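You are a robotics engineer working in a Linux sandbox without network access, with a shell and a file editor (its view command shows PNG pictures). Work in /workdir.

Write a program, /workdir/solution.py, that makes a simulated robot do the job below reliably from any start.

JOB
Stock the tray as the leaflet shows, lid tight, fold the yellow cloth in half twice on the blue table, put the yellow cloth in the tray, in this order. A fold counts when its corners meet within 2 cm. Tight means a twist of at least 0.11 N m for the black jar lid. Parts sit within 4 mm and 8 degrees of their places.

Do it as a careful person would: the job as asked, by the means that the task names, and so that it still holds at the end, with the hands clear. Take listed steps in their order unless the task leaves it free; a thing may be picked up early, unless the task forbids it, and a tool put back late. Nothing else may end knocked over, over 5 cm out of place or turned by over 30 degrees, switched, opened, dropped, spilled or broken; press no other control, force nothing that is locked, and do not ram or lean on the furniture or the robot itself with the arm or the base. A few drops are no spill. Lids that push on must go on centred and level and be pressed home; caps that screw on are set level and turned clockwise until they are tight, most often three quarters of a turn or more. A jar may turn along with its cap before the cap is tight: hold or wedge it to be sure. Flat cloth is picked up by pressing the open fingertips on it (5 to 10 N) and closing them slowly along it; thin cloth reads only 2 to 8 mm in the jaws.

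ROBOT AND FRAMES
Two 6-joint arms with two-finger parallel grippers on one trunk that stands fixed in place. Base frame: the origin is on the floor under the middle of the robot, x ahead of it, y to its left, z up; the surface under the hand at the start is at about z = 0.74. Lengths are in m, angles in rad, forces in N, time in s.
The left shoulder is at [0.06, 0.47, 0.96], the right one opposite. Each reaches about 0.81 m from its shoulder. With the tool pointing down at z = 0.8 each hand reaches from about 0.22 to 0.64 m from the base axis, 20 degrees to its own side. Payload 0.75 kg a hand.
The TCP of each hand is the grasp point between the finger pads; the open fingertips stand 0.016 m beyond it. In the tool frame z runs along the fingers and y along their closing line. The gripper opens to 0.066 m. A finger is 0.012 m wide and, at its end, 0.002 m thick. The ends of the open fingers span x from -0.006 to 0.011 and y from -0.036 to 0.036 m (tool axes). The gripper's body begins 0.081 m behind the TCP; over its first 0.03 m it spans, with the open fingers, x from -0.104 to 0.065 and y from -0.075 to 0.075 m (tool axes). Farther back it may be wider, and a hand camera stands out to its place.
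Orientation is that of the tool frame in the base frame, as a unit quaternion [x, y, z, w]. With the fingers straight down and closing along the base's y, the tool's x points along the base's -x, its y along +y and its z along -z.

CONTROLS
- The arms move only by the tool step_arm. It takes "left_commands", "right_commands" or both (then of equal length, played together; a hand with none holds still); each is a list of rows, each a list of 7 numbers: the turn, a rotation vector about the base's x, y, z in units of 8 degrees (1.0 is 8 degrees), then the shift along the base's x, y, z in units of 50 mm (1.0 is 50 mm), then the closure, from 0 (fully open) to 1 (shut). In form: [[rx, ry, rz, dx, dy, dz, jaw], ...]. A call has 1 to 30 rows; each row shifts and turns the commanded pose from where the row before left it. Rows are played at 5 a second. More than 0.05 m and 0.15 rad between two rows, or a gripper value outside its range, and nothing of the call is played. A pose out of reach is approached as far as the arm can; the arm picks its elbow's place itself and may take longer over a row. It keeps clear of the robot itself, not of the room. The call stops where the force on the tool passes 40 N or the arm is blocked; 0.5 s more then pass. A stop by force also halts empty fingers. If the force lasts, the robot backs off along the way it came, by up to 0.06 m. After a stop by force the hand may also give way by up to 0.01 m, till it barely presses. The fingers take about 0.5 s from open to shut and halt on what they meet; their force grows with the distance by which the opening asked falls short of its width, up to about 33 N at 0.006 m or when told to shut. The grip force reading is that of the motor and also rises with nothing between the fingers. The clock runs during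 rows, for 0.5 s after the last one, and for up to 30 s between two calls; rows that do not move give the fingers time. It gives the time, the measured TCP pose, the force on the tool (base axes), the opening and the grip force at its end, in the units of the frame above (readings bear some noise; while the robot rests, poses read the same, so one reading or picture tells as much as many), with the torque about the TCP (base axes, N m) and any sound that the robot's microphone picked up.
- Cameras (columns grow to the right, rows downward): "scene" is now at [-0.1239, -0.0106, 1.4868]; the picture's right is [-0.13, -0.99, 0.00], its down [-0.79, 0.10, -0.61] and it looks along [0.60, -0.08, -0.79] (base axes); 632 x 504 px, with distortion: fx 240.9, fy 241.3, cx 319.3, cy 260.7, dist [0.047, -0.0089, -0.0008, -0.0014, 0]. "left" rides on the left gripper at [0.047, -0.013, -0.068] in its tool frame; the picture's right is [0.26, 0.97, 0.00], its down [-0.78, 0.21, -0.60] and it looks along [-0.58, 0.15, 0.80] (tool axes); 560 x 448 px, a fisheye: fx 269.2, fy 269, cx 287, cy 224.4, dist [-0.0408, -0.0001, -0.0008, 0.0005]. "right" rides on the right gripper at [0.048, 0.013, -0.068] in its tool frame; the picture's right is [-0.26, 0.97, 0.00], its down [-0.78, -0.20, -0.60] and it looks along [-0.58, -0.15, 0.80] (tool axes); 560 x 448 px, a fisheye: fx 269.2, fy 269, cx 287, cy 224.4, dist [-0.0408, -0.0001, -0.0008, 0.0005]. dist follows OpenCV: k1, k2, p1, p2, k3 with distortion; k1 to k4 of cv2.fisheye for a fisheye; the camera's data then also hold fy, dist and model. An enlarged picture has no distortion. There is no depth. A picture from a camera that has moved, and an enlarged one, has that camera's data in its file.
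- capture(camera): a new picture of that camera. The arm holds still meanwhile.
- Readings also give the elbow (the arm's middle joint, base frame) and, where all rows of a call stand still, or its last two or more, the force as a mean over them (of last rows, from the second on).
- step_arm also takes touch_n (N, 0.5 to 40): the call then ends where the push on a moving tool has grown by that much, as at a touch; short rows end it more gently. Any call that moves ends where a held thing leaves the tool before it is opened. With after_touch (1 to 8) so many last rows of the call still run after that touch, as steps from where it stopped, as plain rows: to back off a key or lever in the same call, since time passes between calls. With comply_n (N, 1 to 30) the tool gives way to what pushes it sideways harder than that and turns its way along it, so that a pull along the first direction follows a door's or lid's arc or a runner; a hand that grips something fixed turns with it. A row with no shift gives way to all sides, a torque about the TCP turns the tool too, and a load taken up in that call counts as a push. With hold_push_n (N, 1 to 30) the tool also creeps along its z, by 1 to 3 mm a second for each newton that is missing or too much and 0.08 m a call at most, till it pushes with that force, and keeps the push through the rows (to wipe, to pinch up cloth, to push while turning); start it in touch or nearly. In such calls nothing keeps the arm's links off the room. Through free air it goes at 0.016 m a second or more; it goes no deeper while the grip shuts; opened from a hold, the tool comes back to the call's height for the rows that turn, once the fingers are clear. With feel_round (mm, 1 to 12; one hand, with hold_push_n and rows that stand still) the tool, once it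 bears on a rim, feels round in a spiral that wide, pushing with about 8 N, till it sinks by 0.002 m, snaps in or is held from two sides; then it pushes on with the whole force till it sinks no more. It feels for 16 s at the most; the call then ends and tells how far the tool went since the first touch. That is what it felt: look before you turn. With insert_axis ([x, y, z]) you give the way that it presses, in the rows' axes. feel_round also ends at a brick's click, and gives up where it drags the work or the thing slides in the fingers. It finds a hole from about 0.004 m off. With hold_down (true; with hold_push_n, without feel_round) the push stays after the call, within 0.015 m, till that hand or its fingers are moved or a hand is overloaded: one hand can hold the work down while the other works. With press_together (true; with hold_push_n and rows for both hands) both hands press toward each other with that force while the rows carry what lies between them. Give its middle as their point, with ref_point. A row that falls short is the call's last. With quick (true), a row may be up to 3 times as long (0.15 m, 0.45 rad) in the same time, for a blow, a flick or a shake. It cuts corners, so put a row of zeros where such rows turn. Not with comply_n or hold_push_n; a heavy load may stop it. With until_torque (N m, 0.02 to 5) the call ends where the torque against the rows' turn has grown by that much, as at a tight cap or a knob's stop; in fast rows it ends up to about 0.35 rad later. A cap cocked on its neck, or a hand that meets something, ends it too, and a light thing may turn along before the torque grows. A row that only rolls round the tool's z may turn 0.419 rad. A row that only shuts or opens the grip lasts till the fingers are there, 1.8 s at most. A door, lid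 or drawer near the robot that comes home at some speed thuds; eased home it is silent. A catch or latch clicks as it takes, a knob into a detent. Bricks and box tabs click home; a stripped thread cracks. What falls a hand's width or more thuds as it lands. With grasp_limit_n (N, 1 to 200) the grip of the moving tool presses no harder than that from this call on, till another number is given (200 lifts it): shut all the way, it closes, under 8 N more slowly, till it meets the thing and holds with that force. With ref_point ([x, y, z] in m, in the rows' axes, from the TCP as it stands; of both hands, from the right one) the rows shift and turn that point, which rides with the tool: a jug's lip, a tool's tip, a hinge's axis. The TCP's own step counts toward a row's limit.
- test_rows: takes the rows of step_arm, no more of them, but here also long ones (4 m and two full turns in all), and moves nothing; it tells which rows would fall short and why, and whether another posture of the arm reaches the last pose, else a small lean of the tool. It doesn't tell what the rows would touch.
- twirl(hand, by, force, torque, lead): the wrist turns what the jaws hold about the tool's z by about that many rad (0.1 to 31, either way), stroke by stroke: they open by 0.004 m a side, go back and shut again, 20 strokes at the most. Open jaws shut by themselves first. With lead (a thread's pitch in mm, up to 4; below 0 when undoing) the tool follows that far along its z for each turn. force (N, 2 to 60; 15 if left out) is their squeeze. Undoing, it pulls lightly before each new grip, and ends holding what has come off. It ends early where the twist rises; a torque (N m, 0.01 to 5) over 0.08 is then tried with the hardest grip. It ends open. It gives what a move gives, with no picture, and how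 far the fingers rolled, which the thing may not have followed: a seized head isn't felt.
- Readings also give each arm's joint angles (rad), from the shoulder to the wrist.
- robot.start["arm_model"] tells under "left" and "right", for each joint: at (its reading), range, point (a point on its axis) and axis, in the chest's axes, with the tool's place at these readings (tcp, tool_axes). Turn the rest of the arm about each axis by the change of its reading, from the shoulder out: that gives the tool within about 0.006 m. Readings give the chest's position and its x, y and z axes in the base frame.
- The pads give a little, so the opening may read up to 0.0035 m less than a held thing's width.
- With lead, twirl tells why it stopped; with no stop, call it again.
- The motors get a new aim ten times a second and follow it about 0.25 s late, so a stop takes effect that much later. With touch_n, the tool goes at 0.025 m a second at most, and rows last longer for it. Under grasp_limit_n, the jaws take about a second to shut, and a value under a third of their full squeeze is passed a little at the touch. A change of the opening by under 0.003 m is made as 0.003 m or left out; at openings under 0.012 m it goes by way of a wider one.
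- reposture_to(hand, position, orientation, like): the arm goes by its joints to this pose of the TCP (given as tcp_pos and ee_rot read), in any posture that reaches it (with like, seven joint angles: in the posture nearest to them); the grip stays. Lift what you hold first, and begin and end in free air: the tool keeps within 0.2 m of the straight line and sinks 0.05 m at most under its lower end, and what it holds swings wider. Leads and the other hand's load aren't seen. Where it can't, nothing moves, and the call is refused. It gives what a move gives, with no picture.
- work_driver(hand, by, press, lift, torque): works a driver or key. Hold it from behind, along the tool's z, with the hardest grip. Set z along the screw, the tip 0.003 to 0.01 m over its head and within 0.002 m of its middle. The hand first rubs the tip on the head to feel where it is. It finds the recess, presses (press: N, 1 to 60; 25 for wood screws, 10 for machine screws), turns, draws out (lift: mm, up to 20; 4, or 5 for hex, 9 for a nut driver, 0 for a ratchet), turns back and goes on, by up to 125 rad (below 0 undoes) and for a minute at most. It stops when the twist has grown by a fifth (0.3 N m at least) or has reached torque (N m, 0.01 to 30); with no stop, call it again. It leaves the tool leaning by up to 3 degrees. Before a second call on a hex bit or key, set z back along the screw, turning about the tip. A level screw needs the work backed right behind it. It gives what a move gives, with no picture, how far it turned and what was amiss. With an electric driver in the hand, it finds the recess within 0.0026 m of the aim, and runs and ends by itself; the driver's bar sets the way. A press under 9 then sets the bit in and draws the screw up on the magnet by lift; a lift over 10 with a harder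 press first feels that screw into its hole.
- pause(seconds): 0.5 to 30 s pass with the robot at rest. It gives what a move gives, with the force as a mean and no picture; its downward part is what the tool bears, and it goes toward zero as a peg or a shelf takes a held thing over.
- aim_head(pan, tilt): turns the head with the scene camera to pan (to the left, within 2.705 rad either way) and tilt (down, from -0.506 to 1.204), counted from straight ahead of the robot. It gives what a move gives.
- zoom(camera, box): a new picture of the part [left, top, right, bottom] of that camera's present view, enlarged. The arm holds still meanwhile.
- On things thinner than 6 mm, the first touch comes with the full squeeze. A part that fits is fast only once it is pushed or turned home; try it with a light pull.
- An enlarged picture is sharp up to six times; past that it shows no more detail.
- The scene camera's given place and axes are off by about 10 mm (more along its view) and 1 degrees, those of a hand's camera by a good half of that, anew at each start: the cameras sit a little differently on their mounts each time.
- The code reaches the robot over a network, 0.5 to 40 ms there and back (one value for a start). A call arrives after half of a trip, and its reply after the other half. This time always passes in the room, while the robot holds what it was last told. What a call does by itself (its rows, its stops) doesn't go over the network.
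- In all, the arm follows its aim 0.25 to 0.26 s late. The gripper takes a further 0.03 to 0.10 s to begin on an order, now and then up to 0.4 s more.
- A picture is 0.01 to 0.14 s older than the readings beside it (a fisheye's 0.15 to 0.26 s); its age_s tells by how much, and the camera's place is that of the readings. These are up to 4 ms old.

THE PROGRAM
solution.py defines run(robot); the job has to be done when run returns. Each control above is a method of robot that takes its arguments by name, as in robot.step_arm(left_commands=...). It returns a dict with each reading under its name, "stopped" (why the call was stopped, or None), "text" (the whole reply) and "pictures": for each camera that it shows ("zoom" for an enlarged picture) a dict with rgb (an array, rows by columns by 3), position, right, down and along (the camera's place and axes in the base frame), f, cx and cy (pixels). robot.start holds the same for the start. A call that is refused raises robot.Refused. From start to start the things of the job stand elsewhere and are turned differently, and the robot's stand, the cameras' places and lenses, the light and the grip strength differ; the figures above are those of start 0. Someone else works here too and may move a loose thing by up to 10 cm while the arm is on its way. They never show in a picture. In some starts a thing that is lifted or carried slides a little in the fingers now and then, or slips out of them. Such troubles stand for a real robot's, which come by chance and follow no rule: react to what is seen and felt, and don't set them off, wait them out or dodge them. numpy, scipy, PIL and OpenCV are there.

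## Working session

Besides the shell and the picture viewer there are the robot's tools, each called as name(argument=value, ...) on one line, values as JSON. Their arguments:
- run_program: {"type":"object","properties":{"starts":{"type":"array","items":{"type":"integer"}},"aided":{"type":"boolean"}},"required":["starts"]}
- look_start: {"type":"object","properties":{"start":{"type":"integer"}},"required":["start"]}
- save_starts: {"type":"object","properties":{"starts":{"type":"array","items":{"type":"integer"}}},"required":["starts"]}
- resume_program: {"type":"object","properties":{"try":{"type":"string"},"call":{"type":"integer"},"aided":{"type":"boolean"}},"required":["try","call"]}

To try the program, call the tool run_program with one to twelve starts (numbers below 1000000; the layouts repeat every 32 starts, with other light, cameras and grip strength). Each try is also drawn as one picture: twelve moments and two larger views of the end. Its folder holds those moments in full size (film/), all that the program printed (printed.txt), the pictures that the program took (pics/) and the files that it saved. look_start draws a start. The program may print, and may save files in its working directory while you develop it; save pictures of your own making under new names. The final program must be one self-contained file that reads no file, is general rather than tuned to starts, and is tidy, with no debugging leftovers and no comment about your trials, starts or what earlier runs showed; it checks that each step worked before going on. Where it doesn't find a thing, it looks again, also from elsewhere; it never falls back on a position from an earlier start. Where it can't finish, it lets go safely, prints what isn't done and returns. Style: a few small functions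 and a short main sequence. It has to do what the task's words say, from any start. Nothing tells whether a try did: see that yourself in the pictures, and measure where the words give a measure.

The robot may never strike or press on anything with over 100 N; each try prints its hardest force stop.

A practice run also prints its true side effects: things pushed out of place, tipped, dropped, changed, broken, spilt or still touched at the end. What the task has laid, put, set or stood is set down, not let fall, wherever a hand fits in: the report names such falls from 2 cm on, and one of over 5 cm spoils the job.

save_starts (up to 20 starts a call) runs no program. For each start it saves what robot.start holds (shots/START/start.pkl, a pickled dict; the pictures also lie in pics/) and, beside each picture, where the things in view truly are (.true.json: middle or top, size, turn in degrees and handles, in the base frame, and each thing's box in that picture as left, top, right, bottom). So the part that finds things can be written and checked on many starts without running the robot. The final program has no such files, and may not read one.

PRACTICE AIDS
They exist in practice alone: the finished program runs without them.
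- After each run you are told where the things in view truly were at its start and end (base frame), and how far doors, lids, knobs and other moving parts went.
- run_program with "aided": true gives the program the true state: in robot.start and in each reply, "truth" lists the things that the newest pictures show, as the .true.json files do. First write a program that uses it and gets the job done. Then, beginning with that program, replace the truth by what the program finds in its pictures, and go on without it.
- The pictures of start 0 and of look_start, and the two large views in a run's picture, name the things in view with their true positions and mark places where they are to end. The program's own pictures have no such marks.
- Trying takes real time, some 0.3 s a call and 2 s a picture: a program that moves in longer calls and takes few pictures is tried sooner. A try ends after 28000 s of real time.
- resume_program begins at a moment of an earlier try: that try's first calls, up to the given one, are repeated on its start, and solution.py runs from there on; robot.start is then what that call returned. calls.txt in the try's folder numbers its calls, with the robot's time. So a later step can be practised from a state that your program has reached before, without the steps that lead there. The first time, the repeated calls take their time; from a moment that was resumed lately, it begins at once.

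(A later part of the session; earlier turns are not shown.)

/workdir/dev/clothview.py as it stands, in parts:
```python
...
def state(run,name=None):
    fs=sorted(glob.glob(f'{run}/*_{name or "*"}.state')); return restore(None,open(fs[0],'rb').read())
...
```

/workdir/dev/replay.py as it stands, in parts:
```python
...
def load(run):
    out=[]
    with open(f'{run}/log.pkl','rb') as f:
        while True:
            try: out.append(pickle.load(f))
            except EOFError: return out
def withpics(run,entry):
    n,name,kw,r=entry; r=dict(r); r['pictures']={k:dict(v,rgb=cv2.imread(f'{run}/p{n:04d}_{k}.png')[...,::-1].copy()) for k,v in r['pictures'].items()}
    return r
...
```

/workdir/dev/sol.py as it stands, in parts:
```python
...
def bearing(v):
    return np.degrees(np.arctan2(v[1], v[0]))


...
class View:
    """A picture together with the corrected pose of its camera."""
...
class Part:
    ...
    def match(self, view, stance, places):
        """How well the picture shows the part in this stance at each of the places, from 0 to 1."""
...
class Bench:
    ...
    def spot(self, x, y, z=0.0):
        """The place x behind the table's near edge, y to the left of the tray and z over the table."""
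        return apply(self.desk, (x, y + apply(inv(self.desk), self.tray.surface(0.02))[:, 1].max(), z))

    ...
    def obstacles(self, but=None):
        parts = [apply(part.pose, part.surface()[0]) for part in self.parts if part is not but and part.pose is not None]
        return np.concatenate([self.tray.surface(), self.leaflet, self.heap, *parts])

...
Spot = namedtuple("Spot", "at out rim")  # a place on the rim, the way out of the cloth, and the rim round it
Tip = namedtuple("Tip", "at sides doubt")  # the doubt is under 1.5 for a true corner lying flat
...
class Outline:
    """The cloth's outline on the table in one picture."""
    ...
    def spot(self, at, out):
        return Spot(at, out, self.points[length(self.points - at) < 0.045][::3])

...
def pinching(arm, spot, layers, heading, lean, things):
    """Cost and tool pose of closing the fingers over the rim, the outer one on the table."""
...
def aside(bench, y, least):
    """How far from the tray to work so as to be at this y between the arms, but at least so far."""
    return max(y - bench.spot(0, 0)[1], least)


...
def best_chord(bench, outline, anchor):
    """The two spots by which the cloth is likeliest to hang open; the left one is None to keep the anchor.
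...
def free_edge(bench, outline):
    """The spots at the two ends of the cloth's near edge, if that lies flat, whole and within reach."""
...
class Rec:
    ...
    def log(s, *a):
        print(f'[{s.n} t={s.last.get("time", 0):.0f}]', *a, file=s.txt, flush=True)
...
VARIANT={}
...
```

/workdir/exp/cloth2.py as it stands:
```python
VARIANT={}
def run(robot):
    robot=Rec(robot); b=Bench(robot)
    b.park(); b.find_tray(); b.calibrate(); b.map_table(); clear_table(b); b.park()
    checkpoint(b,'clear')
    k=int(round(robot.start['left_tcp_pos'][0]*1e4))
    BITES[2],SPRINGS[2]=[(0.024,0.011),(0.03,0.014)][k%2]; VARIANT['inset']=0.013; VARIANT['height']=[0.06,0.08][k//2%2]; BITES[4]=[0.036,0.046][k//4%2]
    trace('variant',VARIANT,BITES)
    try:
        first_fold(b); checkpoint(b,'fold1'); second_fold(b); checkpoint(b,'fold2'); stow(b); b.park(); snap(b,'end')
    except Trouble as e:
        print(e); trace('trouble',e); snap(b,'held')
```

```bash
cd /workdir; cat src/60_bench.py src/40_tray.py; cat dev/harness.py
```

```text
# ---------------------------------------------------------------- the bench: calibration and map

LEAFLET_UP = np.array([0.55, 0, 1])  # the slope of the leaflet's face


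def looking(wrist, target, heading):
    """Tool pose with the wrist at a given place and the hand camera turned to the target."""
    pose = tool(wrist, heading)
    for _ in range(3):
        have, want = pose[:3, :3] @ unit((-0.35, 0, 0.94)), unit(target - apply(pose, (0.047, 0, 0.132)))
        pose = nudged(pose, np.r_[0, 0, 0, np.cross(have, want)])
    return pose @ frame((0, 0, 0.2))


class Bench:
    """The robot at its table: both arms, the head camera and the tray, in one calibrated frame."""

    # wrist places and headings from which each hand camera looks at the tray to calibrate its arm
    SIGHTS = {"right": [((0.23, -0.40, 1.12), 10), ((0.23, -0.16, 1.04), 10), ((0.23, -0.16, 1.04), 90),
                        ((0.50, -0.18, 1.06), 90), ((0.50, -0.18, 1.11), -60), ((0.51, -0.40, 1.06), -30)],
              "left": [((0.30, 0.20, 1.14), 10), ((0.21, -0.05, 1.06), 10), ((0.21, -0.06, 1.02), -95),
                       ((0.39, 0.02, 1.06), -125), ((0.46, 0.10, 1.06), 10), ((0.48, 0.20, 1.06), -40)]}

    def __init__(self, robot):
        self.robot = robot
        self.left, self.right = self.arms = Arm(robot, "left"), Arm(robot, "right")
        self.head, self.correction, self.tray = None, np.eye(4), None
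        self.bounds, self.desk, self.leaflet, self.heap = None, None, None, np.zeros((0, 3))
        self.parts = make_parts()
        self.loose = list(self.parts)

    def park(self, *arms):
        """Take the hands up and aside, out of the head camera's way."""
        for arm in arms or self.arms:
            home = tool((0.3, 0.45 * arm.sign, 1.06))
            if length(gap(arm.pose, home)) > 0.05:
                arm.move(raised(arm.pose, max(TABLE + 0.17 - arm.pose[2, 3], 0)), home, speed=0.24)

    def look(self, centre=None, radius=0.1):
        """A head picture: the whole view, or enlarged to a ball of this radius."""
        if centre is None:
            self.head = self.robot.capture(camera="scene")["pictures"]["scene"]
            return View(self.head, self.correction)
        whole = View(self.head, self.correction)
        size = np.array(whole.rgb.shape[1::-1])
        depth = (centre - whole.eye) @ whole.pose[:3, 2]
        half = size * np.clip(self.head["f"] * radius / depth / size[1], 1 / 14, 0.49)
        middle = np.clip(whole.project(centre), half, size - half)
        box = [int(round(v)) for v in np.r_[middle - half, middle + half]]
        return View(self.robot.zoom(camera="scene", box=box)["pictures"]["zoom"], self.correction)

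    def find_tray(self):
        """Find the tray, and by it the true pose of the head camera over the table."""
        for pan, tilt in ((0.0, 0.88), (-0.35, 0.8), (0.35, 0.95)):
            self.robot.aim_head(pan=pan, tilt=tilt)
            self.tray = Tray(rough_tray(self.look()))
            view = self.look(self.tray.pose[:3, 3], 0.19)
            x, share = fit_shape([view], self.tray, lambda x: [view.pose @ inv(nudged(view.pose, x)) @ self.tray.pose],
                                 [0.03] * 6, reaches=(24, 12, 8, 5, 3, 2))
            trace("head", np.round(x * ([1e3] * 3 + [57] * 3), 1), share)  #DEV
            if share[0] > 0.5:
                self.correction = nudged(view.pose, x) @ inv(view.pose)
                return
        raise Trouble("the tray was not found")

    def track_tray(self):
        """Follow the tray if it has been moved; gives the picture of it."""
        for attempt in range(2):
            start = rough_tray(self.look()) if attempt else self.tray.pose
            view = self.look(start[:3, 3], 0.19)
            x, share = fit_shape([view], self.tray, lambda x: [nudged(start, np.r_[x[:2], 0, 0, 0, x[2]])],
                                 [0.02, 0.02, 0.05], reaches=(12, 8, 5, 3, 2))
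            move = nudged(start, np.r_[x[:2], 0, 0, 0, x[2]]) @ inv(self.tray.pose)
            trace("tray", share, np.round(x * 1000, 1))  #DEV
            if share[0] > 0.45:
                if length(apply(move, self.tray.hole("stick")) - self.tray.hole("stick")) > 0.002:
                    for thing in [self.tray] + [part for part in self.parts if part not in self.loose]:
                        thing.pose = move @ thing.pose
                break
        return view

    def calibrate(self):
        """Fit the arms' errors and the tray's place to hand pictures of the tray."""
        views, first = [], self.tray.pose
        for arm in self.arms:
            for wrist, heading in self.SIGHTS[arm.side]:
                arm.move(looking(wrist, apply(first, (0.03, 0, 0.02)), heading), speed=0.24)
                views.append((arm, arm.look()))
            self.park(arm)
        self.fit(views)

    def fit(self, views):
        first = self.tray.pose

        def parts(x):
            return {self.left: x[:18], self.right: x[18:36]}, nudged(first, np.r_[x[36:38], 0, 0, 0, x[38]])

        def place(x):
            errors, tray = parts(x)
            return [inv(arm.camera_correction(view.q, errors[arm])) @ tray for arm, view in views]

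        x, shares = fit_shape([view for _, view in views], self.tray, place, np.r_[ARM_SPREAD, ARM_SPREAD, 0.02, 0.02, 0.03],
                              reaches=(45, 30, 20, 12, 8, 5, 3, 2))
        errors, self.tray.pose = parts(x)
        self.left.error, self.right.error = errors[self.left], errors[self.right]
        self.correction = self.tray.pose @ inv(first) @ self.correction
        trace("calibrated", np.round(shares, 2), self.tray.pose[:3, 3], np.degrees(turn_of(self.tray.pose)))  #DEV
        for arm in self.arms: trace(arm.side, np.round(np.degrees(arm.error[:6]), 2), np.round(arm.error[6:] * 1000, 1))  #DEV
        if np.median(shares.reshape(2, -1), 1).min() < 0.55:
            raise Trouble("the hand cameras could not make out the tray")

    def map_table(self):
        """Find the blue table's bounds and the face of the leaflet that stands on it."""
        view, grid = self.look(), plane_grid((0.1, -0.8), (1.1, 0.8), 0.005, TABLE)
        pixels = view.project(grid)
        blue = (sample(view.likeness("table"), pixels) > 0.3) & view.contains(pixels)
        blue = grid[largest(blue) > 0]
        self.bounds = ConvexHull(blue[:, :2]).equations
        along = frame(turn=np.radians(wrapped(4 * cv2.minAreaRect(np.float32(blue[:, :2]))[2]) / 4) * UP)
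        self.desk = along @ frame((np.percentile(apply(inv(along), blue)[:, 0], 0.5), 0, TABLE))
        trace("desk", self.desk[:3, 3], np.degrees(turn_of(self.desk)[2]))  #DEV
        view = self.look(apply(self.tray.pose, (0.2, 0.2, 0.05)), 0.25)
        places = plane_grid(*apply(self.tray.pose, [(0.1, 0, 0), (0.3, 0.5, 0)])[:, :2], 0.005, TABLE).reshape(-1, 3)
        white, along = view.likeness("white"), np.linspace(0.01, 0.1, 8)[:, None]
        face = np.r_[along * (0, -2, 0) + 0.006 * LEAFLET_UP, along * LEAFLET_UP + (0, -0.006, 0)]
        beside = np.r_[along * (0, -2, 0) - (0.008, 0, 0), along * LEAFLET_UP + (0, 0.008, 0)]
        best = (-np.inf, None)
        for turn in (frame(turn=np.radians(yaw) * UP) for yaw in range(-12, 13, 2)):
            on, off = (sample(white, view.project(places[:, None] + apply(turn, p))).mean(1) for p in (face, beside))
            best = max(best, ((on - off).max(), shifted(turn, places[(on - off).argmax()])), key=lambda b: b[0])
        trace("leaflet", best[0], best[1][:3, 3], np.degrees(turn_of(best[1])[2]))  #DEV
        self.leaflet = apply(best[1], [(0, -y, 0) + z * LEAFLET_UP for y in np.linspace(0, 0.42, 29)
                                       for z in np.linspace(0, 0.265, 20)])

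    def on_table(self, points, margin=0.0):
        return (np.asarray(points)[..., :2] @ self.bounds[:, :2].T + self.bounds[:, 2]).max(-1) < -margin

    def spot(self, x, y, z=0.0):
        """The place x behind the table's near edge, y to the left of the tray and z over the table."""
        return apply(self.desk, (x, y + apply(inv(self.desk), self.tray.surface(0.02))[:, 1].max(), z))

    def table_places(self, step, margin=0.0):
        """Places on the table that the tray and the leaflet leave free."""
        places = plane_grid((0.15, -0.6), (0.85, 0.7), step, TABLE).reshape(-1, 3)
        places = places[self.on_table(places, margin) & ~self.tray.covers(places, margin)]
        return places[cKDTree(self.leaflet[:, :2]).query(places[:, :2])[0] > 0.012 + margin]

    def overlook(self):
        """Pictures of the table and the tray, the head's first, each with the places to search in it."""
        self.park()
        tray_view = self.track_tray()
        on_table, on_tray = self.table_places(0.004, 0.004), self.tray.surface(0.004)
        yield self.look(apply(self.tray.pose, (0.05, 0.33, 0.02)), 0.36), on_table
        yield tray_view, on_tray[on_tray[:, 2] < TABLE + 0.01]
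        yield tray_view, on_tray[on_tray[:, 2] > TABLE + 0.01]
        for arm, y in ((self.left, 0.4), (self.right, 0.15), (self.left, 0.2)):
            target = apply(self.tray.pose, (0, y, 0))
            self.travel(arm, looking(target + 0.38 * UP + 0.12 * unit(arm.shoulder - target), target,
                                     bearing(target - arm.shoulder)))
            view = arm.look()
            self.park(arm)
            yield view, on_table

    def survey(self, wanted):
        """Map the cloth and the loose parts anew, looking from elsewhere too until the wanted part is found."""
        for i, (view, places) in enumerate(self.overlook()):
            if i == 0:
                grid = plane_grid((0.15, -0.6), (0.85, 0.7), 0.01, TABLE + 0.01)
                cloth = (sample(view.likeness("cloth"), view.project(grid)) > 0.3) & self.on_table(grid)
                depth = cv2.distanceTransform(largest(cloth & ~self.tray.covers(grid, 0.03)), cv2.DIST_L2, 3)
                self.heap = (grid + np.minimum(0.012 * depth, 0.055)[..., None] * UP)[depth > 0]
            for part in self.loose if i == 0 else [wanted]:
                pose = part.search(view, places)
                part.pose = part.pose if pose is None and part is not wanted else pose
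            if wanted.pose is not None:
                return
        raise Trouble(f"the {wanted.name} was not found")

    def obstacles(self, but=None):
        parts = [apply(part.pose, part.surface()[0]) for part in self.parts if part is not but and part.pose is not None]
        return np.concatenate([self.tray.surface(), self.leaflet, self.heap, *parts])

    def travel(self, arm, goal, load=None):
        """Go to the goal over whatever is in the way. `load` is a carried part and its pose in the tool."""
        things = self.obstacles(load and load[0])
        tree = cKDTree(things)
        carried = apply(load[1], load[0].surface(0.01)[0]) if load else np.zeros((1, 3))
        start, level = arm.pose, max(arm.pose[2, 3], goal[2, 3])
        for lift in np.arange(0, 0.25, 0.02):
            ends = [arm.within_reach(raised(pose, level + lift - pose[2, 3])) for pose in (start, goal)]
            way = arm.swing(*ends)
            if all(clearance(pose, arm.width, things) > 0.015 and tree.query(apply(pose, carried))[0].min() > 0.018
                   and pose[2, 3] > level - 0.02 for pose in way):
                break
        return arm.move(*way, goal, speed=0.24)


def clearance(pose, width, things):
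    """How far the hand is from these points, and its body from the table."""
    return min(hand_distance(apply(inv(pose), things), width).min(), apply(pose, BODY)[:, 2].min() - TABLE - 0.008)


# ---------------------------------------------------------------- the tray

class Tray:
    """The tray's shape: origin under its middle, the rack of holes towards +x."""

    HALF, HEIGHT, RACK = np.array([0.154, 0.12]), 0.03, 0.086
    WELL, FLOOR = np.array([-0.034, 0.0]), 0.006  # middle and height of the open compartment's floor
    HOLES = {"jar": (0.080, 0.023), "spray": (0.010, 0.016), "roll-on": (-0.043, 0.0108), "stick": (-0.092, 0.0089)}

    def __init__(self, pose):
        self.pose = pose

    def hole(self, name):
        return apply(self.pose, (0.12, self.HOLES[name][0], self.HEIGHT))

    def edges(self, eye, reach):
        """Points, tangents, wood-side normals and pixel bias of the outline and, for a close fit, the rims."""
        parts, (x, y), rack = [], self.HALF, self.RACK

        def line(start, end, z, bias=0.0):
            points = np.linspace((*start, z), (*end, z), int(length(np.subtract(end, start)) / 0.006))[1:-1]
            inward = np.cross(UP, unit(points[-1] - points[0]))
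            return points, np.tile(inward, (len(points), 1)), np.full(len(points), bias)

        corners = [(rack, -y), (x, -y), (x, y), (rack, y), (-x, y), (-x, -y), (rack, -y)]
        for i, ends in enumerate(zip(corners, corners[1:])):
            points, inward, bias = line(*ends, self.HEIGHT)
            ahead = (eye - points[0]) @ inward[0]
            if ahead < -0.01:
                parts.append((points * [1, 1, 0], 0 * inward + UP, bias))
            if i < 3 and (ahead > 0 or reach < 9):
                parts.append((points, inward, bias))
            elif ahead > 0.01:  # a wall with a rounded top
                outward = unit(np.cross(np.cross(inward[0], UP), eye - points[0]))
                parts.append((points + 0.003 * (inward - UP + outward * np.sign(outward[2])), inward, bias))
        if reach < 9:
            parts.append(line((rack - 3e-4, y), (rack - 3e-4, -y), self.HEIGHT, 1.2))
            for centre, radius in self.HOLES.values():
                out = np.array([towards(a) for a in np.linspace(0, 360, int(radius * 1500), endpoint=False)])
                parts.append(((0.12, centre, self.HEIGHT) + radius * out, out, np.full(len(out), -0.3)))
        points, inward, bias, along = (np.concatenate(a) for a in zip(*[
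            (p, n, b, np.gradient(p, axis=0)) for p, n, b in parts]))
        return points, unit(along), inward, bias

    @staticmethod
    def contrast(colours, edges, reach):
        red, blue = colours[..., 0], colours[..., 2]
        wood = red - 0.7 * blue if reach < 9 else 100 * (red - blue) / (red + blue + 20)
        return wood[:, 2:] - wood[:, :-2]

    def surface(self, step=0.007):
        points = plane_grid(-self.HALF, self.HALF + 1e-6, step, self.HEIGHT).reshape(-1, 3)
        points[np.abs(points[:, :2] - self.WELL).max(1) < 0.112, 2] = self.FLOOR
        return apply(self.pose, points)

    def covers(self, points, margin=0.0):
        return np.all(np.abs(apply(inv(self.pose), points)[..., :2]) < self.HALF + margin, axis=-1)


def rough_tray(view):
    """Where the picture best shows a wooden rectangle with four dark holes on blue."""
    grid = plane_grid((0.1, -0.7), (0.9, 0.7), 0.003, TABLE + Tray.HEIGHT)
    rgb = sample(view.rgb, view.project(grid))
    wood = np.clip((rgb[..., 0] - rgb[..., 2]) / (rgb.sum(-1) + 10) * 6, -1, 1).astype(np.float32)
    dark = np.log(blur(rgb[..., 0], 6) + 5) - np.log(blur(rgb[..., 0], 1) + 5)
    patch = plane_grid((-0.21, -0.21), (0.2101, 0.2101), 0.003, 0)
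    best = (-np.inf, None)
    for yaw in np.radians(np.arange(-45, 46, 3)):
        local = apply(frame(turn=-yaw * UP), patch)[..., :2]
        outside = (np.abs(local) - Tray.HALF).max(-1)
        outline = (outside < 0) * (outside > -0.03) / 1.0 - (outside > 0) * (outside < 0.03) / 1.0
        holes = sum(length(local - (0.12, y)) < radius for y, radius in Tray.HOLES.values()) / 1.0
        score = sum(cv2.matchTemplate(image, np.float32(mask / np.abs(mask).sum()), cv2.TM_CCORR)
                    for image, mask in ((wood, outline), (dark, holes)))
        i, j = np.unravel_index(score.argmax(), score.shape)
        if score[i, j] > best[0]:
            best = (score[i, j], frame((*grid[i + 70, j + 70, :2], TABLE), yaw * UP))
    return best[1]


import pickle, time, os, sys, traceback
np.set_printoptions(precision=4, suppress=True, linewidth=200)
REC = None
def trace(*a):
    if REC: REC.log(*a)
    elif os.environ.get('TRACE'): print(*a)
def keep(name, thing):
    if REC: pickle.dump(thing, open(f'{REC.n:04d}_{name}.pkl', 'wb'))
def draw(name, image):
    if REC: cv2.imwrite(f'{REC.n:04d}_{name}.png', np.uint8(np.clip(image, 0, 255))[..., ::-1])
def truth(name):
    return REC.truth.get(name)
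class Rec:
    def __init__(s, robot):
        global REC
        REC = s; s.truth = {}
        s._r = robot; s.Refused = robot.Refused; s.start = robot.start; s.n = 0; s.t0 = time.time()
        s.f = open('log.pkl', 'wb'); s.txt = open('log.txt', 'w'); s._dump('start', {}, robot.start); s.last = robot.start
    def _dump(s, name, kw, r):
        q = {k: v for k, v in r.items() if k != 'pictures'}
        q['pictures'] = {k: {a: b for a, b in v.items() if a != 'rgb'} for k, v in r.get('pictures', {}).items()}
        for k, v in r.get('pictures', {}).items(): cv2.imwrite(f'p{s.n:04d}_{k}.png', np.asarray(v['rgb'])[..., ::-1], [cv2.IMWRITE_PNG_COMPRESSION, 1])
        for t in r.get('truth', None) or []: s.truth[t['name']] = t
        pickle.dump((s.n, name, kw, q), s.f); s.f.flush()
    def log(s, *a):
        print(f'[{s.n} t={s.last.get("time", 0):.0f}]', *a, file=s.txt, flush=True)
    def __getattr__(s, name):
        fn = getattr(s._r, name)
        def call(**kw):
            r = fn(**kw); s.n += 1; s._dump(name, kw, r)
            if 'time' in r: s.last = r
            return r
        return call

def checkpoint(b, name):
    import copy
    robot = b.robot; b.robot = None
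    for a in b.arms: a.robot = None; a.reply = {k: v for k, v in a.reply.items() if k != 'pictures'}
    head = b.head; b.head = dict(head, rgb=np.zeros(np.shape(head['rgb']), np.uint8))
    import zlib
    plain = lambda o: dict(o.__dict__)
    state = dict(plain(b), arms=None, left=plain(b.left), right=plain(b.right), tray=b.tray.pose, parts=[p.pose for p in b.parts], loose=[p.name for p in b.loose], truth=REC.truth)
    open(f'{REC.n:04d}_{name}.state', 'wb').write(zlib.compress(pickle.dumps(state)))
    b.robot = robot; b.head = head
    for a in b.arms: a.robot = robot
def restore(robot, blob):
    import zlib, base64
    state = pickle.loads(zlib.decompress(base64.b64decode(blob) if isinstance(blob, str) else blob))
    b = Bench.__new__(Bench); b.__dict__.update(state); b.robot = robot
    if REC: REC.truth = {**state['truth'], **REC.truth}
    for side in ('left', 'right'):
        a = Arm.__new__(Arm); a.__dict__.update(state[side]); a.robot = robot; setattr(b, side, a)
    b.arms = (b.left, b.right); b.tray = Tray(state['tray']); b.parts = make_parts()
    for p, pose in zip(b.parts, state['parts']): p.pose = pose
    b.loose = [p for p in b.parts if p.name in state['loose']]
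    return b
def report(*names):
    for n in names or ('white tester jar','black jar lid','tester spray','orange roll-on','massage stick','wooden tray'):
        t=truth(n)
        if t: trace('truth',{k:v for k,v in t.items() if k not in('box','size','foot_top_z')})
def cloth_truth(arm=None):
    t=truth('yellow cloth')
    if not t: return None
    return np.array(t['own_corners']).round(3).tolist(), t['lies_open']
def gaps():
    c=np.array(truth('yellow cloth')['own_corners']); return [round(1000*length(c[i]-c[j])) for i,j in ((0,1),(1,2),(2,3),(3,0),(0,2),(1,3))]
def snap(b,name,outline=None):
    if not REC: return
    if outline and name=='spread': v=outline.view
    elif name=='end': v=b.look(apply(b.tray.pose,(-0.03,0,0)),0.13)
    elif name in('fold1','fold2'): v=b.look(outline.centre,0.16 if name=='fold1' else 0.11)
    else: v=b.look(b.spot(0.18,0.1 if name!='hang' else -0.1,0.08 if name in('hang','lay') else 0),0.3 if name=='lay' else 0.22)
    t=truth('yellow cloth')
    if name=='spread' and b.robot.last['time']>VARIANT.get('limit',380): raise Trouble('practice time is up')
    trace('snap',name,cloth_truth(),gaps(),[(a.side,fingertips(a).round(3),a.width) for a in b.arms if holding(a)])
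    img=np.uint8(v.rgb).copy(); px=lambda p:tuple(int(round(u)) for u in v.project(p))
    if outline and name=='spread':
        for p in outline.points[::4]: cv2.circle(img,px(p),0,(255,0,255),-1)
        for tip in outline.tips():
            cv2.circle(img,px(tip.at),4,(255,0,0) if tip.doubt<1.5 else (0,0,0),1); cv2.putText(img,f'{tip.doubt:.1f}',px(tip.at-unit(tip.sides.sum(0))*0.015),0,0.5,(255,255,255),1,cv2.LINE_AA)
    for k,c in enumerate(t['own_corners'] if t else []):
        cv2.circle(img,px(c),2,(0,255,0),-1); cv2.putText(img,f'{k}',px(np.add(c,(-0.015,0.0,0))),0,0.55,(0,255,0),1,cv2.LINE_AA)
    cv2.putText(img,f'{REC.n} {name} {t["lies_open"]} {[g for g in gaps() if g<100] if name not in ("spread","lay") else ""}',(3,20),0,0.7,(255,255,255),2,cv2.LINE_AA)
    draw('snap',img)
def clear_table(b):
    b.survey(b.parts[0]); b.heap=b.heap
    for part in sorted([p for p in b.parts if p.pose is not None],key=lambda p:-p.height*(p.pose[2,2]>0.5)):
        things=b.obstacles(part)
        c,arm,hand=min(((effort(a,h,opening(part),things)+abs(l)/15,a,h) for a in b.arms for l,h in holds(part,part.pose)[::2]),key=lambda c:c[0])
        if c==np.inf: continue
        other=b.left if arm is b.right else b.right; b.park(other)
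        arm.closure=1-opening(part,0.025)/OPEN
        b.travel(arm,arm.within_reach(raised(hand,0.07))); arm.move(raised(hand,0.02),hand); arm.grip(0,3)
        arm.move(arm.within_reach(raised(hand,0.12)),tool((b.desk[0,3]-0.045,0.15*arm.sign,0.87),bearing(-hand[:3,0])),speed=0.24); arm.grip(OPEN,2)
        part.pose=None
    b.loose=[]; b.heap=np.zeros((0,3))
def resumed(robot):
    t,call,closure,blob=min(STATES,key=lambda s:abs(s[0]-robot.start['time']))
    robot=Rec(robot); robot.n=call; b=restore(robot,blob)
    for a in b.arms: a.reply=robot.start; a.closure=closure.get(a.side,a.closure)
    return b
```

```bash
cd /workdir; cat dev/clothview.py; cat dev/brief.py; cat dev/snapn.py; ls runs/020_start6 | grep -v "^p0" | head -40; cat build.py
```

```text
import sys; sys.path.insert(0,'/workdir/dev')
from replay import *
def state(run,name=None):
    fs=sorted(glob.glob(f'{run}/*_{name or "*"}.state')); return restore(None,open(fs[0],'rb').read())
def top(view,centre,r,scale=1.5):
    g=plane_grid(np.subtract(centre[:2],r),np.add(centre[:2],r),0.001/scale,TABLE+0.002)
    img=np.uint8(np.clip(sample(view.rgb,view.project(g)),0,255))[::-1,::-1].copy()
    px=lambda p:(int((centre[1]+r-p[1])*1000*scale),int((centre[0]+r-p[0])*1000*scale))
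    return img,px
def show(b,view,corners=None,r=0.17,scale=1.2,label='',centre=None):
    o=Outline(b,view); img,px=top(view,o.centre if centre is None else centre,r,scale)
    for t in o.tips():
        cv2.circle(img,px(t.at),5,(255,0,0) if t.doubt<2 else (0,0,0),1); cv2.putText(img,f'{t.angle:.0f}/{t.blunt*1000:.1f}',px(t.at+t.out*0.012),0,0.4,(255,255,255),1,cv2.LINE_AA)
    for k,c in enumerate(corners or []):
        cv2.circle(img,px(c),2,(0,255,0),-1); cv2.putText(img,f'{k}:{(c[2]-.74)*1000:.0f}',px(np.add(c,(-0.012,0.01,0))),0,0.4,(0,255,0),1,cv2.LINE_AA)
    cv2.putText(img,f'{label} {o.area/0.09:.2f}',(3,12),0,0.45,(255,255,255),1,cv2.LINE_AA)
    return img
def cloth_at(log,n):
    c=None
    for e in log[:n+1]:
        for t in e[3].get('truth') or []:
            if t['name']=='yellow cloth': c=t['own_corners']
    return c
if __name__=='__main__':
    imgs=[]
    for s in (4,6,7,9,13,17,21):
        run=f'runs/013_start{s}'; b=state(run); log=load(run)
        z=[e for e in log if e[1]=='zoom']
        for e in (z[-5],z[-1]):
            imgs.append(show(b,View(withpics(run,e)['pictures']['zoom'],b.correction),cloth_at(log,e[0]),label=str(s)))
    save('/tmp/m.png',*imgs[::2],*imgs[1:8:2],imgs[11],cols=4)
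import sys,re,glob
run=sys.argv[1]
for s in sys.argv[2:]:
    out=[]
    for l in open(f'/workdir/runs/{run}_start{s}/log.txt'):
        m=re.match(r'\[(\d+) t=(\d+)\] (\w+) ?(.*)',l)
        if not m: continue
        n,t,k,r=m.groups()
        if k=='variant': out.append(r)
        if k=='step': out.append(f'\n  {n} t{t} step {r}:')
        if k=='pinch': out.append(r[0].upper()+re.search(r'width (\S+)',r).group(1)[3:])
        if k=='snap':
            name=r.split(' (')[0][:10]
            o=re.search(r'\]\], ([\d.]+)\) (\[[^\]]*\])',r)
            if name=='spread': out.append(f'open {o.group(1)}')
            elif name!='lay': out.append(('\n  ' if name!='held' else '')+f'{n} {name} {o.group(1)} {o.group(2)}')
        if k in('trailing','end','trouble'): out.append(f'<{k} {r}>')
    print(s,' '.join(out))
import sys,glob,cv2,numpy as np,re
# snapn.py run cols scale names(comma) starts...
run,cols,scale,names=sys.argv[1],int(sys.argv[2]),float(sys.argv[3]),sys.argv[4].split(','); imgs=[]
for s in sys.argv[5:]:
    s,_,rng=s.partition(':'); lo,hi=map(int,rng.split('-')) if rng else (0,1e9)
    d=f'/workdir/runs/{run}_start{s}'
    for l in open(d+'/log.txt'):
        m=re.match(r'\[(\d+) t=(\d+)\] snap (\w+)',l)
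        if m and m.group(3) in names and lo<=int(m.group(1))<=hi:
            i=cv2.imread(f'{d}/{int(m.group(1)):04d}_snap.png'); i=cv2.resize(i,None,fx=scale,fy=scale,interpolation=cv2.INTER_AREA); cv2.putText(i,s,(4,i.shape[0]-6),0,0.7,(0,255,255),2); imgs.append(i)
h=max(i.shape[0] for i in imgs); w=max(i.shape[1] for i in imgs); out=np.zeros((h*-(-len(imgs)//cols),w*cols,3),np.uint8)
for k,i in enumerate(imgs): out[k//cols*h:k//cols*h+i.shape[0],k%cols*w:k%cols*w+i.shape[1]]=i
cv2.imwrite('/tmp/m.png',out); print(out.shape,len(imgs))
0079_clear.state
0080_snap.png
0096_snap.png
0111_snap.png
0113_snap.png
0117_snap.png
0133_snap.png
0135_snap.png
0139_snap.png
0169_snap.png
0171_snap.png
0174_snap.png
0175_fold1.state
0179_snap.png
0196_snap.png
0198_snap.png
0201_snap.png
0202_fold2.state
0205_snap.png
0219_snap.png
0223_snap.png
calls.txt
film
film.png
log.pkl
log.txt
pics
printed.txt
solution.py
"""joins src/*.py; `python3 build.py` gives the final program, `python3 build.py exp/x.py` a practice program"""
import sys,glob,re
text=''.join(open(f).read() for f in sorted(glob.glob('/workdir/src/*.py')))
if len(sys.argv)>1:
    text+='\n\n'+open('/workdir/dev/harness.py').read()+'\n\n'+open(sys.argv[1]).read()
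    if len(sys.argv)>2:
        import base64,pickle
        states=[]
        for a in sys.argv[2:]:
            folder,calls=a.split(':'); calls=[int(c) for c in calls.split(',')]
            for call in calls:
                st=[f for f in sorted(glob.glob(f'/workdir/runs/{folder}/*.state')) if int(f.split('/')[-1][:4])<=call][-1]
                f=open(f'/workdir/runs/{folder}/log.pkl','rb'); closure={}
                while True:
                    try: n,name,kw,q=pickle.load(f)
                    except EOFError: break
                    if n>call: break
                    for side in('left','right'):
                        if side+'_commands' in kw: closure[side]=kw[side+'_commands'][-1][6]
                    if 'time' in q: t=q['time']
                states.append((t,call,closure,base64.b64encode(open(st,'rb').read()).decode()))
        text+='\nSTATES=%r\n'%states
    open('/workdir/solution.py','w').write(text)
    open('/workdir/dev/sol.py','w').write(text)
else:
    text=''.join(l for l in text.splitlines(True) if not l.rstrip().endswith('#DEV')).rstrip()+'\n'
    open('/workdir/solution.py','w').write(text)
compile(text,'solution.py','exec')
```

```bash
cd /workdir; cat src/70_stock.py; cat exp/stock.py
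```

```text
# ---------------------------------------------------------------- stocking the tray

DEPTH = 0.02  # of the holes
LID_RESTS = 0.047  # how high on the jar the loose lid rests
PLAY = 0.016  # how much wider than a part the fingers open


def opening(part, play=PLAY):
    return min(2 * part.girth(part.grip) + play, OPEN)


def effort(arm, pose, width, things):
    """The cost of working at this pose: infinite where the arm cannot get or the hand does not fit."""
    if arm.stretch(pose) > REACH:
        return np.inf
    room = min(clearance(raised(pose, up), width, things) for up in (0, 0.03))
    if room < 0.003:
        return np.inf
    return arm.strain(pose) + 0.1 * arm.strain(arm.within_reach(raised(pose, 0.06))) + 0.01 / min(room, 0.02)


def holds(part, pose):
    """Ways to take the part at this pose: (lean, tool pose) for the fingers round its gripping height."""
    if pose[2, 2] > 0.5:
        ways = [(lean, heading) for lean in (0, 10, 20, 30, 36, 42) for heading in range(0, 360, 15)]
    else:
        ways = [(lean, bearing(pose[:3, 2]) + flip) for lean in (-40, -35, -28, -20, 0, 15, 30, 50) for flip in (0, 180)]
    return [(lean, tool(apply(pose, UP * part.grip), heading, lean) @ frame(-PINCH)) for lean, heading in ways]


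def best_placing(arm, part, held, goals, things):
    """The cheapest of the goal poses for a part with this pose in the tool: (cost, tool pose)."""
    poses = [goal @ inv(held) for goal in goals]
    return min(((effort(arm, pose, opening(part, 0.008), things), pose) for pose in poses), key=lambda p: p[0])


def best_move(bench, arm, part, pose, goals):
    """The cheapest way for an arm to take the part at `pose` to one of the goals: (cost, tool pose to take it)."""
    things, best, placings = bench.obstacles(part), (np.inf, None), {}
    for lean, hand in holds(part, pose):
        cost = effort(arm, hand, opening(part), things) + abs(lean) / 15
        if cost < best[0]:
            key = lean if pose[2, 2] > 0.5 else hand.tobytes()
            if key not in placings:
                placings[key] = best_placing(arm, part, inv(hand) @ pose, goals, things)[0]
            best = min(best, (cost + placings[key], hand), key=lambda b: b[0])
    return best


def spins(pose):
    return [pose @ frame(turn=np.radians(spin) * UP) for spin in range(0, 360, 15)]


def seat(bench, part):
    """The part's pose when it is in its place."""
    if part.name == "lid":
        return frame(bench.tray.hole("jar") + (LID_RESTS - DEPTH) * UP)
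    return frame(bench.tray.hole(part.name) - DEPTH * UP)


def resting(part, spot, heading=None):
    stance = part.stance(heading)
    return shifted(stance, spot - apply(stance, UP * part.height / 2) * [1, 1, 0])


def plan(bench, part):
    """Arm, tool pose to take the part, and where to set it down on the way; None if it can go to its seat."""
    right, seats = bench.right, spins(seat(bench, part))
    cost, hand = best_move(bench, right, part, part.pose, seats)
    best = (cost, right, hand, None)
    spots = bench.table_places(0.02, 0.05)
    room = cKDTree(bench.obstacles(part)[:, :2]).query(spots[:, :2])[0]
    far = np.max([length(spots - arm.shoulder) for arm in bench.arms], 0)
    for tried, spot in enumerate(spots[np.argsort(far - 2 * np.minimum(room, 0.07))[:12]]):
        if best[0] < 6 + 2 * tried:
            break
        upright = resting(part, spot)
        stops = [(best_move(bench, right, part, upright, seats)[0] + 2, upright)]
        for heading in range(-135, 181, 45) if part.pose[2, 2] < 0.5 else ():
            pose = resting(part, spot, heading)
            stops.append((2 + min(best_move(bench, right, part, pose, seats)[0],
                                  best_move(bench, right, part, pose, spins(upright))[0] / 4 + stops[0][0]), pose))
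        for later, pose in sorted(stops, key=lambda stop: stop[0]):
            for arm in bench.arms if later < best[0] else ():
                now, hand = best_move(bench, arm, part, part.pose, spins(pose))
                best = min(best, (later + now / 4, arm, hand, pose), key=lambda b: b[0])
    trace("cost", cost, best[0])  #DEV
    if best[0] == np.inf:
        raise Trouble(f"no hand can get at the {part.name}")
    return best[1:]


def take(bench, arm, part, hand):
    """Grip the part, checking by the hand's camera that it is still there; gives its pose in the tool."""
    held = inv(hand) @ part.pose
    top = apply(part.pose, part.surface()[0])[:, 2].max()
    arm.closure = 1 - opening(part) / OPEN
    bench.travel(arm, arm.within_reach(raised(hand, top + 0.04 - hand[2, 3])))
    for height in (0.012, 0):
        pose, share = part.refine([arm.look()], part.pose, reach=0.008)
        trace("take", part.name, round(share, 2), np.round(gap(part.pose, pose)[:3] * 1000, 1), np.round(gap(pose @ inv(held), arm.pose) * 1000, 1))  #DEV
        if share < 0.5 or not arm.lower(raised(pose @ inv(held), height)):
            break
        part.pose = pose
    else:
        held = inv(arm.pose) @ part.pose
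        held[1, 3] -= apply(held, UP * part.grip)[1]
        if abs(arm.grip(0, 5) - 2 * part.girth(part.grip) + 0.001) < 0.004:
            return held
    let_go(arm, part)
    return None


def let_go(arm, part):
    arm.grip(opening(part, 0.01))
    arm.move(raised(arm.pose, 0.02), speed=0.08)
    arm.move(arm.within_reach(raised(arm.pose, 0.05)))


def sight_held(bench, arm, part, held):
    """The part's pose in the tool as the hand's and the head's cameras show it now."""
    hand = arm.pose
    views = [arm.look(), bench.look(apply(hand @ held, UP * part.height / 2), 0.05)]
    views[1].hand, views[1].width = hand, arm.width
    pose, share = part.refine(views, hand @ held, [0.004, 0.001, 0.004, 0.015, 0.15, 0.015], hand)
    trace("held", part.name, round(share, 2), np.round(gap(held, inv(hand) @ pose) * ([1e3] * 3 + [57] * 3), 1))  #DEV
    keep("held", (part.name, pose, [(v.pose, v.hand) for v in views], bench.tray.pose))  #DEV
    return inv(hand) @ pose if share > 0.35 else held


def put(bench, arm, part, held, stop):
    """Carry the part to the stop, or without one to its seat, and lower it there; gives whether it got there."""
    goal = seat(bench, part) if stop is None else stop
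    rim = 0 if stop is not None else 0.004 if part.name == "lid" else DEPTH
    hand = best_placing(arm, part, held, spins(goal), bench.obstacles(part))[1]
    arm.move(raised(arm.pose, 0.02), speed=0.1)
    bench.travel(arm, arm.within_reach(raised(hand, rim + 0.035)), (part, held))
    for _ in range(4):
        arm.lower(raised(hand, rim + 0.014))
        if arm.width < part.girth(part.grip):
            return False
        held = sight_held(bench, arm, part, held)
        hand = min((pose @ inv(held) for pose in spins(goal)), key=lambda pose: length(gap(hand, pose)))
        arm.lower(raised(hand, rim + 0.002))
        if not arm.lower(hand) and rim:
            arm.press(4, feel_round=4)
        part.pose = arm.pose @ held
        trace("put", part.name, np.round(gap(hand, arm.pose) * 1000, 1))  #DEV
        if part.pose[2, 3] - goal[2, 3] < max(rim / 2, 0.004):
            arm.ease()
            return True
        arm.move(raised(hand, rim + 0.025), speed=0.1)
    return False


def stock(bench, part):
    """Bring a part to its place, by way of a free spot if the right hand cannot take it there at once."""
    for _ in range(9):
        bench.survey(part)
        arm, hand, stop = plan(bench, part)
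        trace("plan", part.name, arm.side, hand[:3, 3], np.round(hand[:3, 2], 2), None if stop is None else (stop[:3, 3], stop[:3, 2]))  #DEV
        held = take(bench, arm, part, hand)
        if held is None:
            continue
        done = put(bench, arm, part, held, stop)
        let_go(arm, part)
        if done and stop is None:
            part.pose = seat(bench, part)
            bench.loose.remove(part)
            return
    raise Trouble(f"the {part.name} could not be brought to its place")


def stroke(bench, arm, lid):
    """Tool poses of the longest clockwise turn that the hand can give the lid, leaning as little as it can."""
    things, best = bench.obstacles(lid), []
    for lean in (0, 8, 16, 24, 32):
        poses = []
        for heading in range(170, -180, -10):
            pose = tool(apply(lid.pose, UP * lid.grip), heading, lean) @ frame(-PINCH * [0, 0, 1])
            fits = arm.strain(pose) < np.inf and clearance(pose, OPEN, things) > 0.002
            poses = poses + [pose] if fits else []
            best = max(best, poses, key=len)
        if len(best) > 9:
            break
    return best[max(len(best) // 2 - 9, 0):][:19]


def tighten(bench, lid):
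    """Turn the lid stroke by stroke, pressing the jar fast in its hole, until the twist has risen enough."""
    arm, turned, idle = bench.right, 0, None
    while turned < 1500:
        poses = stroke(bench, arm, lid)
        turned += 10 * len(poses)
        if take(bench, arm, lid, poses[0]) is None:
            bench.park()
            bench.track_tray()
            lid.pose = seat(bench, lid)
            continue
        force = 6 if idle is None else 22 if turned < 900 else 27
        arm.press(force)
        axis = frame(lid.pose[:3, 3])
        turns = [axis @ frame(turn=np.radians(-10 * k) * UP) @ inv(axis) @ arm.pose for k in range(1, len(poses))]
        arm.press(force, arm.rows(turns, [1] * len(turns)) + arm.rest(3), until_torque=0.45)
        twist = arm.reply["right_ft_torque"][2]
        trace("twist", turned, len(poses), twist); report('white tester jar', 'black jar lid')  #DEV
        arm.ease()
        let_go(arm, lid)
        idle = min(twist, 0.08) if idle is None else idle
        if turned > 300 and twist - idle > 0.16:
            return
    raise Trouble("the lid did not get tight")


def screw_test(b):
    arm,lid=b.right,b.parts[1]
    poses=stroke(b,arm,lid); trace('stroke',len(poses),poses[0][:3,2],poses[-1][:3,2])
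    arm.closure=1-opening(lid)/OPEN
    b.travel(arm,raised(poses[0],0.035))
    for k in range(int(60/len(poses))+1):
        arm.lower(poses[0]); arm.grip(0,4)
        arm.press(5 if k==0 else 15)
        for i in range(1,len(poses),3):
            dz=arm.pose[2,3]-poses[0][2,3]
            arm.press(5 if k==0 else 15,arm.rows([raised(p,dz) for p in poses[i:i+3]],speed=0.2)[0])
        b.look(b.tray.hole('jar'),0.05); report('white tester jar','black jar lid')
        arm.grip(opening(lid))
        arm.move(*[raised(p,0.012) for p in poses[::-1]],speed=0.24)
    let_go(arm,lid)
def run(robot):
    robot=Rec(robot); b=Bench(robot)
    b.park(); b.find_tray(); b.calibrate(); b.map_table()
    checkpoint(b,'cal')
    try:
        for p in b.parts:
            stock(b,p); checkpoint(b,p.name)
            if p.name=='lid': screw_test(b)
    except Trouble as e: print(e)
    b.park(); b.look(b.tray.hole('spray'),0.12); report(); checkpoint(b,'end')
```

```bash
cd /workdir; cat dev/replay.py; cat > dev/chk85.py <<'EOF'
import sys,os,re; sys.path.insert(0,'/workdir/dev')
os.environ['TRACE']='1'
from clothview import *
import sol,time
sol.VARIANT['inset']=0.013
for s in (6,5,22,18):
    run=f'runs/020_start{s}'; b=state(run,'clear'); log=load(run)
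    snaps=[(int(m.group(1)),m.group(2)) for l in open(run+'/log.txt') if (m:=re.match(r'\[(\d+) t=\d+\] snap (\w+)',l))]
    print(s)
    for n,name in snaps:
        if name=='spread':
            e=log[n]; v=View(withpics(run,e)['pictures']['zoom'],b.correction); o=Outline(b,v)
            t=time.process_time()
            free_edge(b,o); best_chord(b,o,None); best_chord(b,o,Tip(b.spot(0.28,0.38),None,1)); print('cpu',round(time.process_time()-t,1))
    things=b.obstacles()
    for y in (-0.05,):
        m=aside(b,y,0.045); print('margin',m)
        for x in (0.08,):
            out=-b.desk[:3,1]; span=0.16-0.026
            spots=[Spot(b.spot(x-arm.sign*span/2+0.02,m),out,None) for arm in b.arms]
            ways = {leans: [pinching(arm, spot, 2, bearing(out) + 90, lean, things)[0] for arm, spot, lean in zip(b.arms, spots, leans)] for leans in ((lean + 29, lean) for lean in range(-11, 11, 4))}
            print([s.at for s in spots],{k:np.round(v,1) for k,v in ways.items()})
EOF
python3 dev/chk85.py 2>&1 | tail -80
```

```text
import sys; sys.path.insert(0,'/workdir/dev')
import numpy as np, pickle, cv2, glob, os
import sol
from sol import *
def load(run):
    out=[]
    with open(f'{run}/log.pkl','rb') as f:
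        while True:
            try: out.append(pickle.load(f))
            except EOFError: return out
def withpics(run,entry):
    n,name,kw,r=entry; r=dict(r); r['pictures']={k:dict(v,rgb=cv2.imread(f'{run}/p{n:04d}_{k}.png')[...,::-1].copy()) for k,v in r['pictures'].items()}
    return r
class Replay:
    """gives back the logged replies in order, whatever is asked"""
    class Refused(Exception): pass
    def __init__(s,run):
        s.run=run; s.log=load(run); s.start=withpics(run,s.log[0]); s.n=0
    def __getattr__(s,name):
        def call(**kw):
            while True:
                s.n+=1
                if s.log[s.n][1]==name or name=='step_arm': break
            if s.log[s.n][1]!=name: s.n-=1; return s.last
            r=withpics(s.run,s.log[s.n])
            if name=='step_arm':
                while s.log[s.n+1][1]=='step_arm' and False: s.n+=1
                s.last=r
            return r
        return call
def truths(log):
    t={}
    for n,name,kw,r in log:
        for x in r.get('truth') or []: t[x['name']]=x
    return t
def dots(view,pts,col=(255,0,0),scale=2,img=None):
    if img is None: img=cv2.resize(np.uint8(view.rgb),None,fx=scale,fy=scale,interpolation=cv2.INTER_CUBIC)
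    for u in (view.project(pts).reshape(-1,2)+0.5)*scale-0.5:
        if abs(u).max()<1e4: cv2.circle(img,(int(u[0]*16),int(u[1]*16)),16,col,-1,cv2.LINE_AA,4)
    return img
def save(name,*imgs,cols=None):
    cols=cols or len(imgs); h=max(i.shape[0] for i in imgs); w=max(i.shape[1] for i in imgs); rows=-(-len(imgs)//cols)
    out=np.zeros((h*rows,w*cols,3),np.uint8)
    for k,i in enumerate(imgs):
        i=np.uint8(np.clip(i,0,255)); i=i if i.ndim==3 else np.dstack([i]*3)
        out[k//cols*h:k//cols*h+i.shape[0],k%cols*w:k%cols*w+i.shape[1]]=i
    cv2.imwrite(name,out[...,::-1])
def hand_views(run,side,arm,upto=10**9):
    log=load(run); out=[]; last=log[0][3]
    for e in log[1:]:
        if e[0]>upto: break
        if e[1]=='step_arm': last=e[3]
        if e[1] in('capture','zoom') and e[2]['camera']==side:
            arm.reply=last; p=list(withpics(run,e)['pictures'].values())[0]
            v=View(p,arm.camera_correction(arm.q,arm.error),arm.pose,arm.width); v.q=arm.q; v.n=e[0]; out.append(v)
    return out
def recal(run,upto=44):
    rb=Replay(run); b=Bench(rb)
    rb.n=[e[0] for e in rb.log if e[1]=='aim_head'][0]-1
    b.find_tray()
    views=[(a,v) for a in b.arms for v in hand_views(run,a.side,a,upto)[:6]]
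    b.fit(views); b.views=views
    return b
step 0.3 end 0.063 0.028 -140
chord 11 None None
chord 11 None None
cpu 0.2
margin 0.045
[array([ 0.283 , -0.0135,  0.74  ]), array([ 0.417 , -0.0135,  0.74  ])] {(18, -11): array([2.9, inf]), (22, -7): array([3.3, inf]), (26, -3): array([3.7, 2.3]), (30, 1): array([4.1, 1.9]), (34, 5): array([4.6, 2. ]), (38, 9): array([5.4, 2.2])}
22
step 0.31 end 0.13 0.027 160
chord 11 None None
chord 11 None None
cpu 0.2
step 0.52 end 0.141 0.029 172
chord 11 None None
chord 11 None None
cpu 0.2
step 0.53 end 0.288 0.018 -140
chord 10.9 [array([0.6149, 0.2506, 0.742 ]), array([0.4025, 0.0643, 0.742 ])] (np.float64(8.114586316713432), np.float64(1.9744701029107645))
chord 7.1 [None, array([0.4025, 0.0643, 0.742 ])] (1, np.float64(1.9744701029107645))
cpu 0.2
step 0.6 end 0.229 0.026 163
chord 6.4 [array([0.4137, 0.2019, 0.742 ]), array([ 0.3217, -0.0002,  0.742 ])] (np.float64(1.0087348601307113), np.float64(0.07901673012702588))
chord 6.4 [array([0.4137, 0.2019, 0.742 ]), array([ 0.3217, -0.0002,  0.742 ])] (np.float64(1.0087348601307113), np.float64(0.07901673012702588))
cpu 0.2
step 0.59 end 0.313 0.034 -143
chord 7.2 [array([0.3561, 0.1052, 0.742 ]), array([ 0.5309, -0.1024,  0.742 ])] (np.float64(0.010744814288928239), np.float64(7.343613784275999))
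chord 5.5 [None, array([0.3592, 0.1205, 0.742 ])] (1, np.float64(0.010744814288928239))
cpu 0.3
step 0.3 end 0.085 0.036 -158
chord 11 None None
chord 11 None None
cpu 0.2
step 0.27 end 0.096 0.021 -150
chord 11 None None
chord 11 None None
cpu 0.2
step 0.25 end 0.074 0.018 -176
chord 11 None None
chord 11 None None
cpu 0.2
step 0.28 end 0.108 0.007 -144
chord 11 None None
chord 11 None None
cpu 0.2
step 0.36 end 0.07 0.023 -149
chord 11 None None
chord 11 None None
cpu 0.2
step 0.57 end 0.287 0.029 -140
chord 11 None None
chord 9.1 [None, array([ 0.633, -0.067,  0.742])] (1, np.float64(6.501360758765731))
cpu 0.3
step 0.97 end 0.311 0.03 177
chord 4.1 [array([0.3357, 0.246 , 0.742 ]), array([ 0.3117, -0.008 ,  0.742 ])] (np.float64(0.9283260971153353), np.float64(5.986288286058709))
chord 4.1 [array([0.3357, 0.246 , 0.742 ]), array([ 0.3117, -0.008 ,  0.742 ])] (np.float64(0.9283260971153353), np.float64(5.986288286058709))
cpu 0.2
step 0.33 end 0.073 0.024 -140
chord 11 None None
chord 8.4 [None, array([ 0.4733, -0.0721,  0.742 ])] (1, np.float64(1.4515607057935789))
cpu 0.3
step 0.55 end 0.312 0.014 -140
chord 11 None None
chord 11 None None
cpu 0.1
margin 0.11022165917431952
[array([ 0.333, -0.05 ,  0.74 ]), array([ 0.467, -0.05 ,  0.74 ])] {(18, -11): array([3.2, inf]), (22, -7): array([3.4, inf]), (26, -3): array([3.7, inf]), (30, 1): array([4. , 1.8]), (34, 5): array([4.5, 1.9]), (38, 9): array([5.3, 2. ])}
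18
step 0.28 end 0.15 0.036 163
chord 11 None None
chord 11 None None
cpu 0.3
step 0.57 end 0.187 0.047 -170
chord 11 None None
chord 10.7 [None, array([ 0.3668, -0.0644,  0.742 ])] (1, np.float64(1.3176727433336892))
cpu 0.3
step 0.67 end 0.317 0.01 -144
chord 5.0 [array([0.3045, 0.0671, 0.742 ]), array([ 0.5055, -0.1713,  0.742 ])] (np.float64(0.3623190361757594), np.float64(1.2713608348557535))
chord 5.0 [array([0.3045, 0.0671, 0.742 ]), array([ 0.5055, -0.1713,  0.742 ])] (np.float64(0.3623190361757594), np.float64(1.2713608348557535))
cpu 0.3
margin 0.16201633496602086
[array([ 0.283, -0.05 ,  0.74 ]), array([ 0.417, -0.05 ,  0.74 ])] {(18, -11): array([2.9, 2.6]), (22, -7): array([3.3, 2. ]), (26, -3): array([3.7, 1.4]), (30, 1): array([4.1, 1. ]), (34, 5): array([4.6, 1.3]), (38, 9): array([5.4, 1.7])}
```

```bash
cd /workdir; python3 - <<'EOF'
import re
s=open('dev/brief.py').read()
s=s.replace("if k in('trailing','end','trouble')","if k=='chord': out.append('['+re.sub(r'array|np.float64|\\s+|(?<=\\.\\d\\d)\\d+',lambda m:' ' if m.group(0).isspace() else '',r)+']')\n        if k in('trailing','end','trouble','apart')")
open('dev/brief.py','w').write(s)
EOF
python3 build.py exp/cloth2.py
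```

```text
(no output)
```

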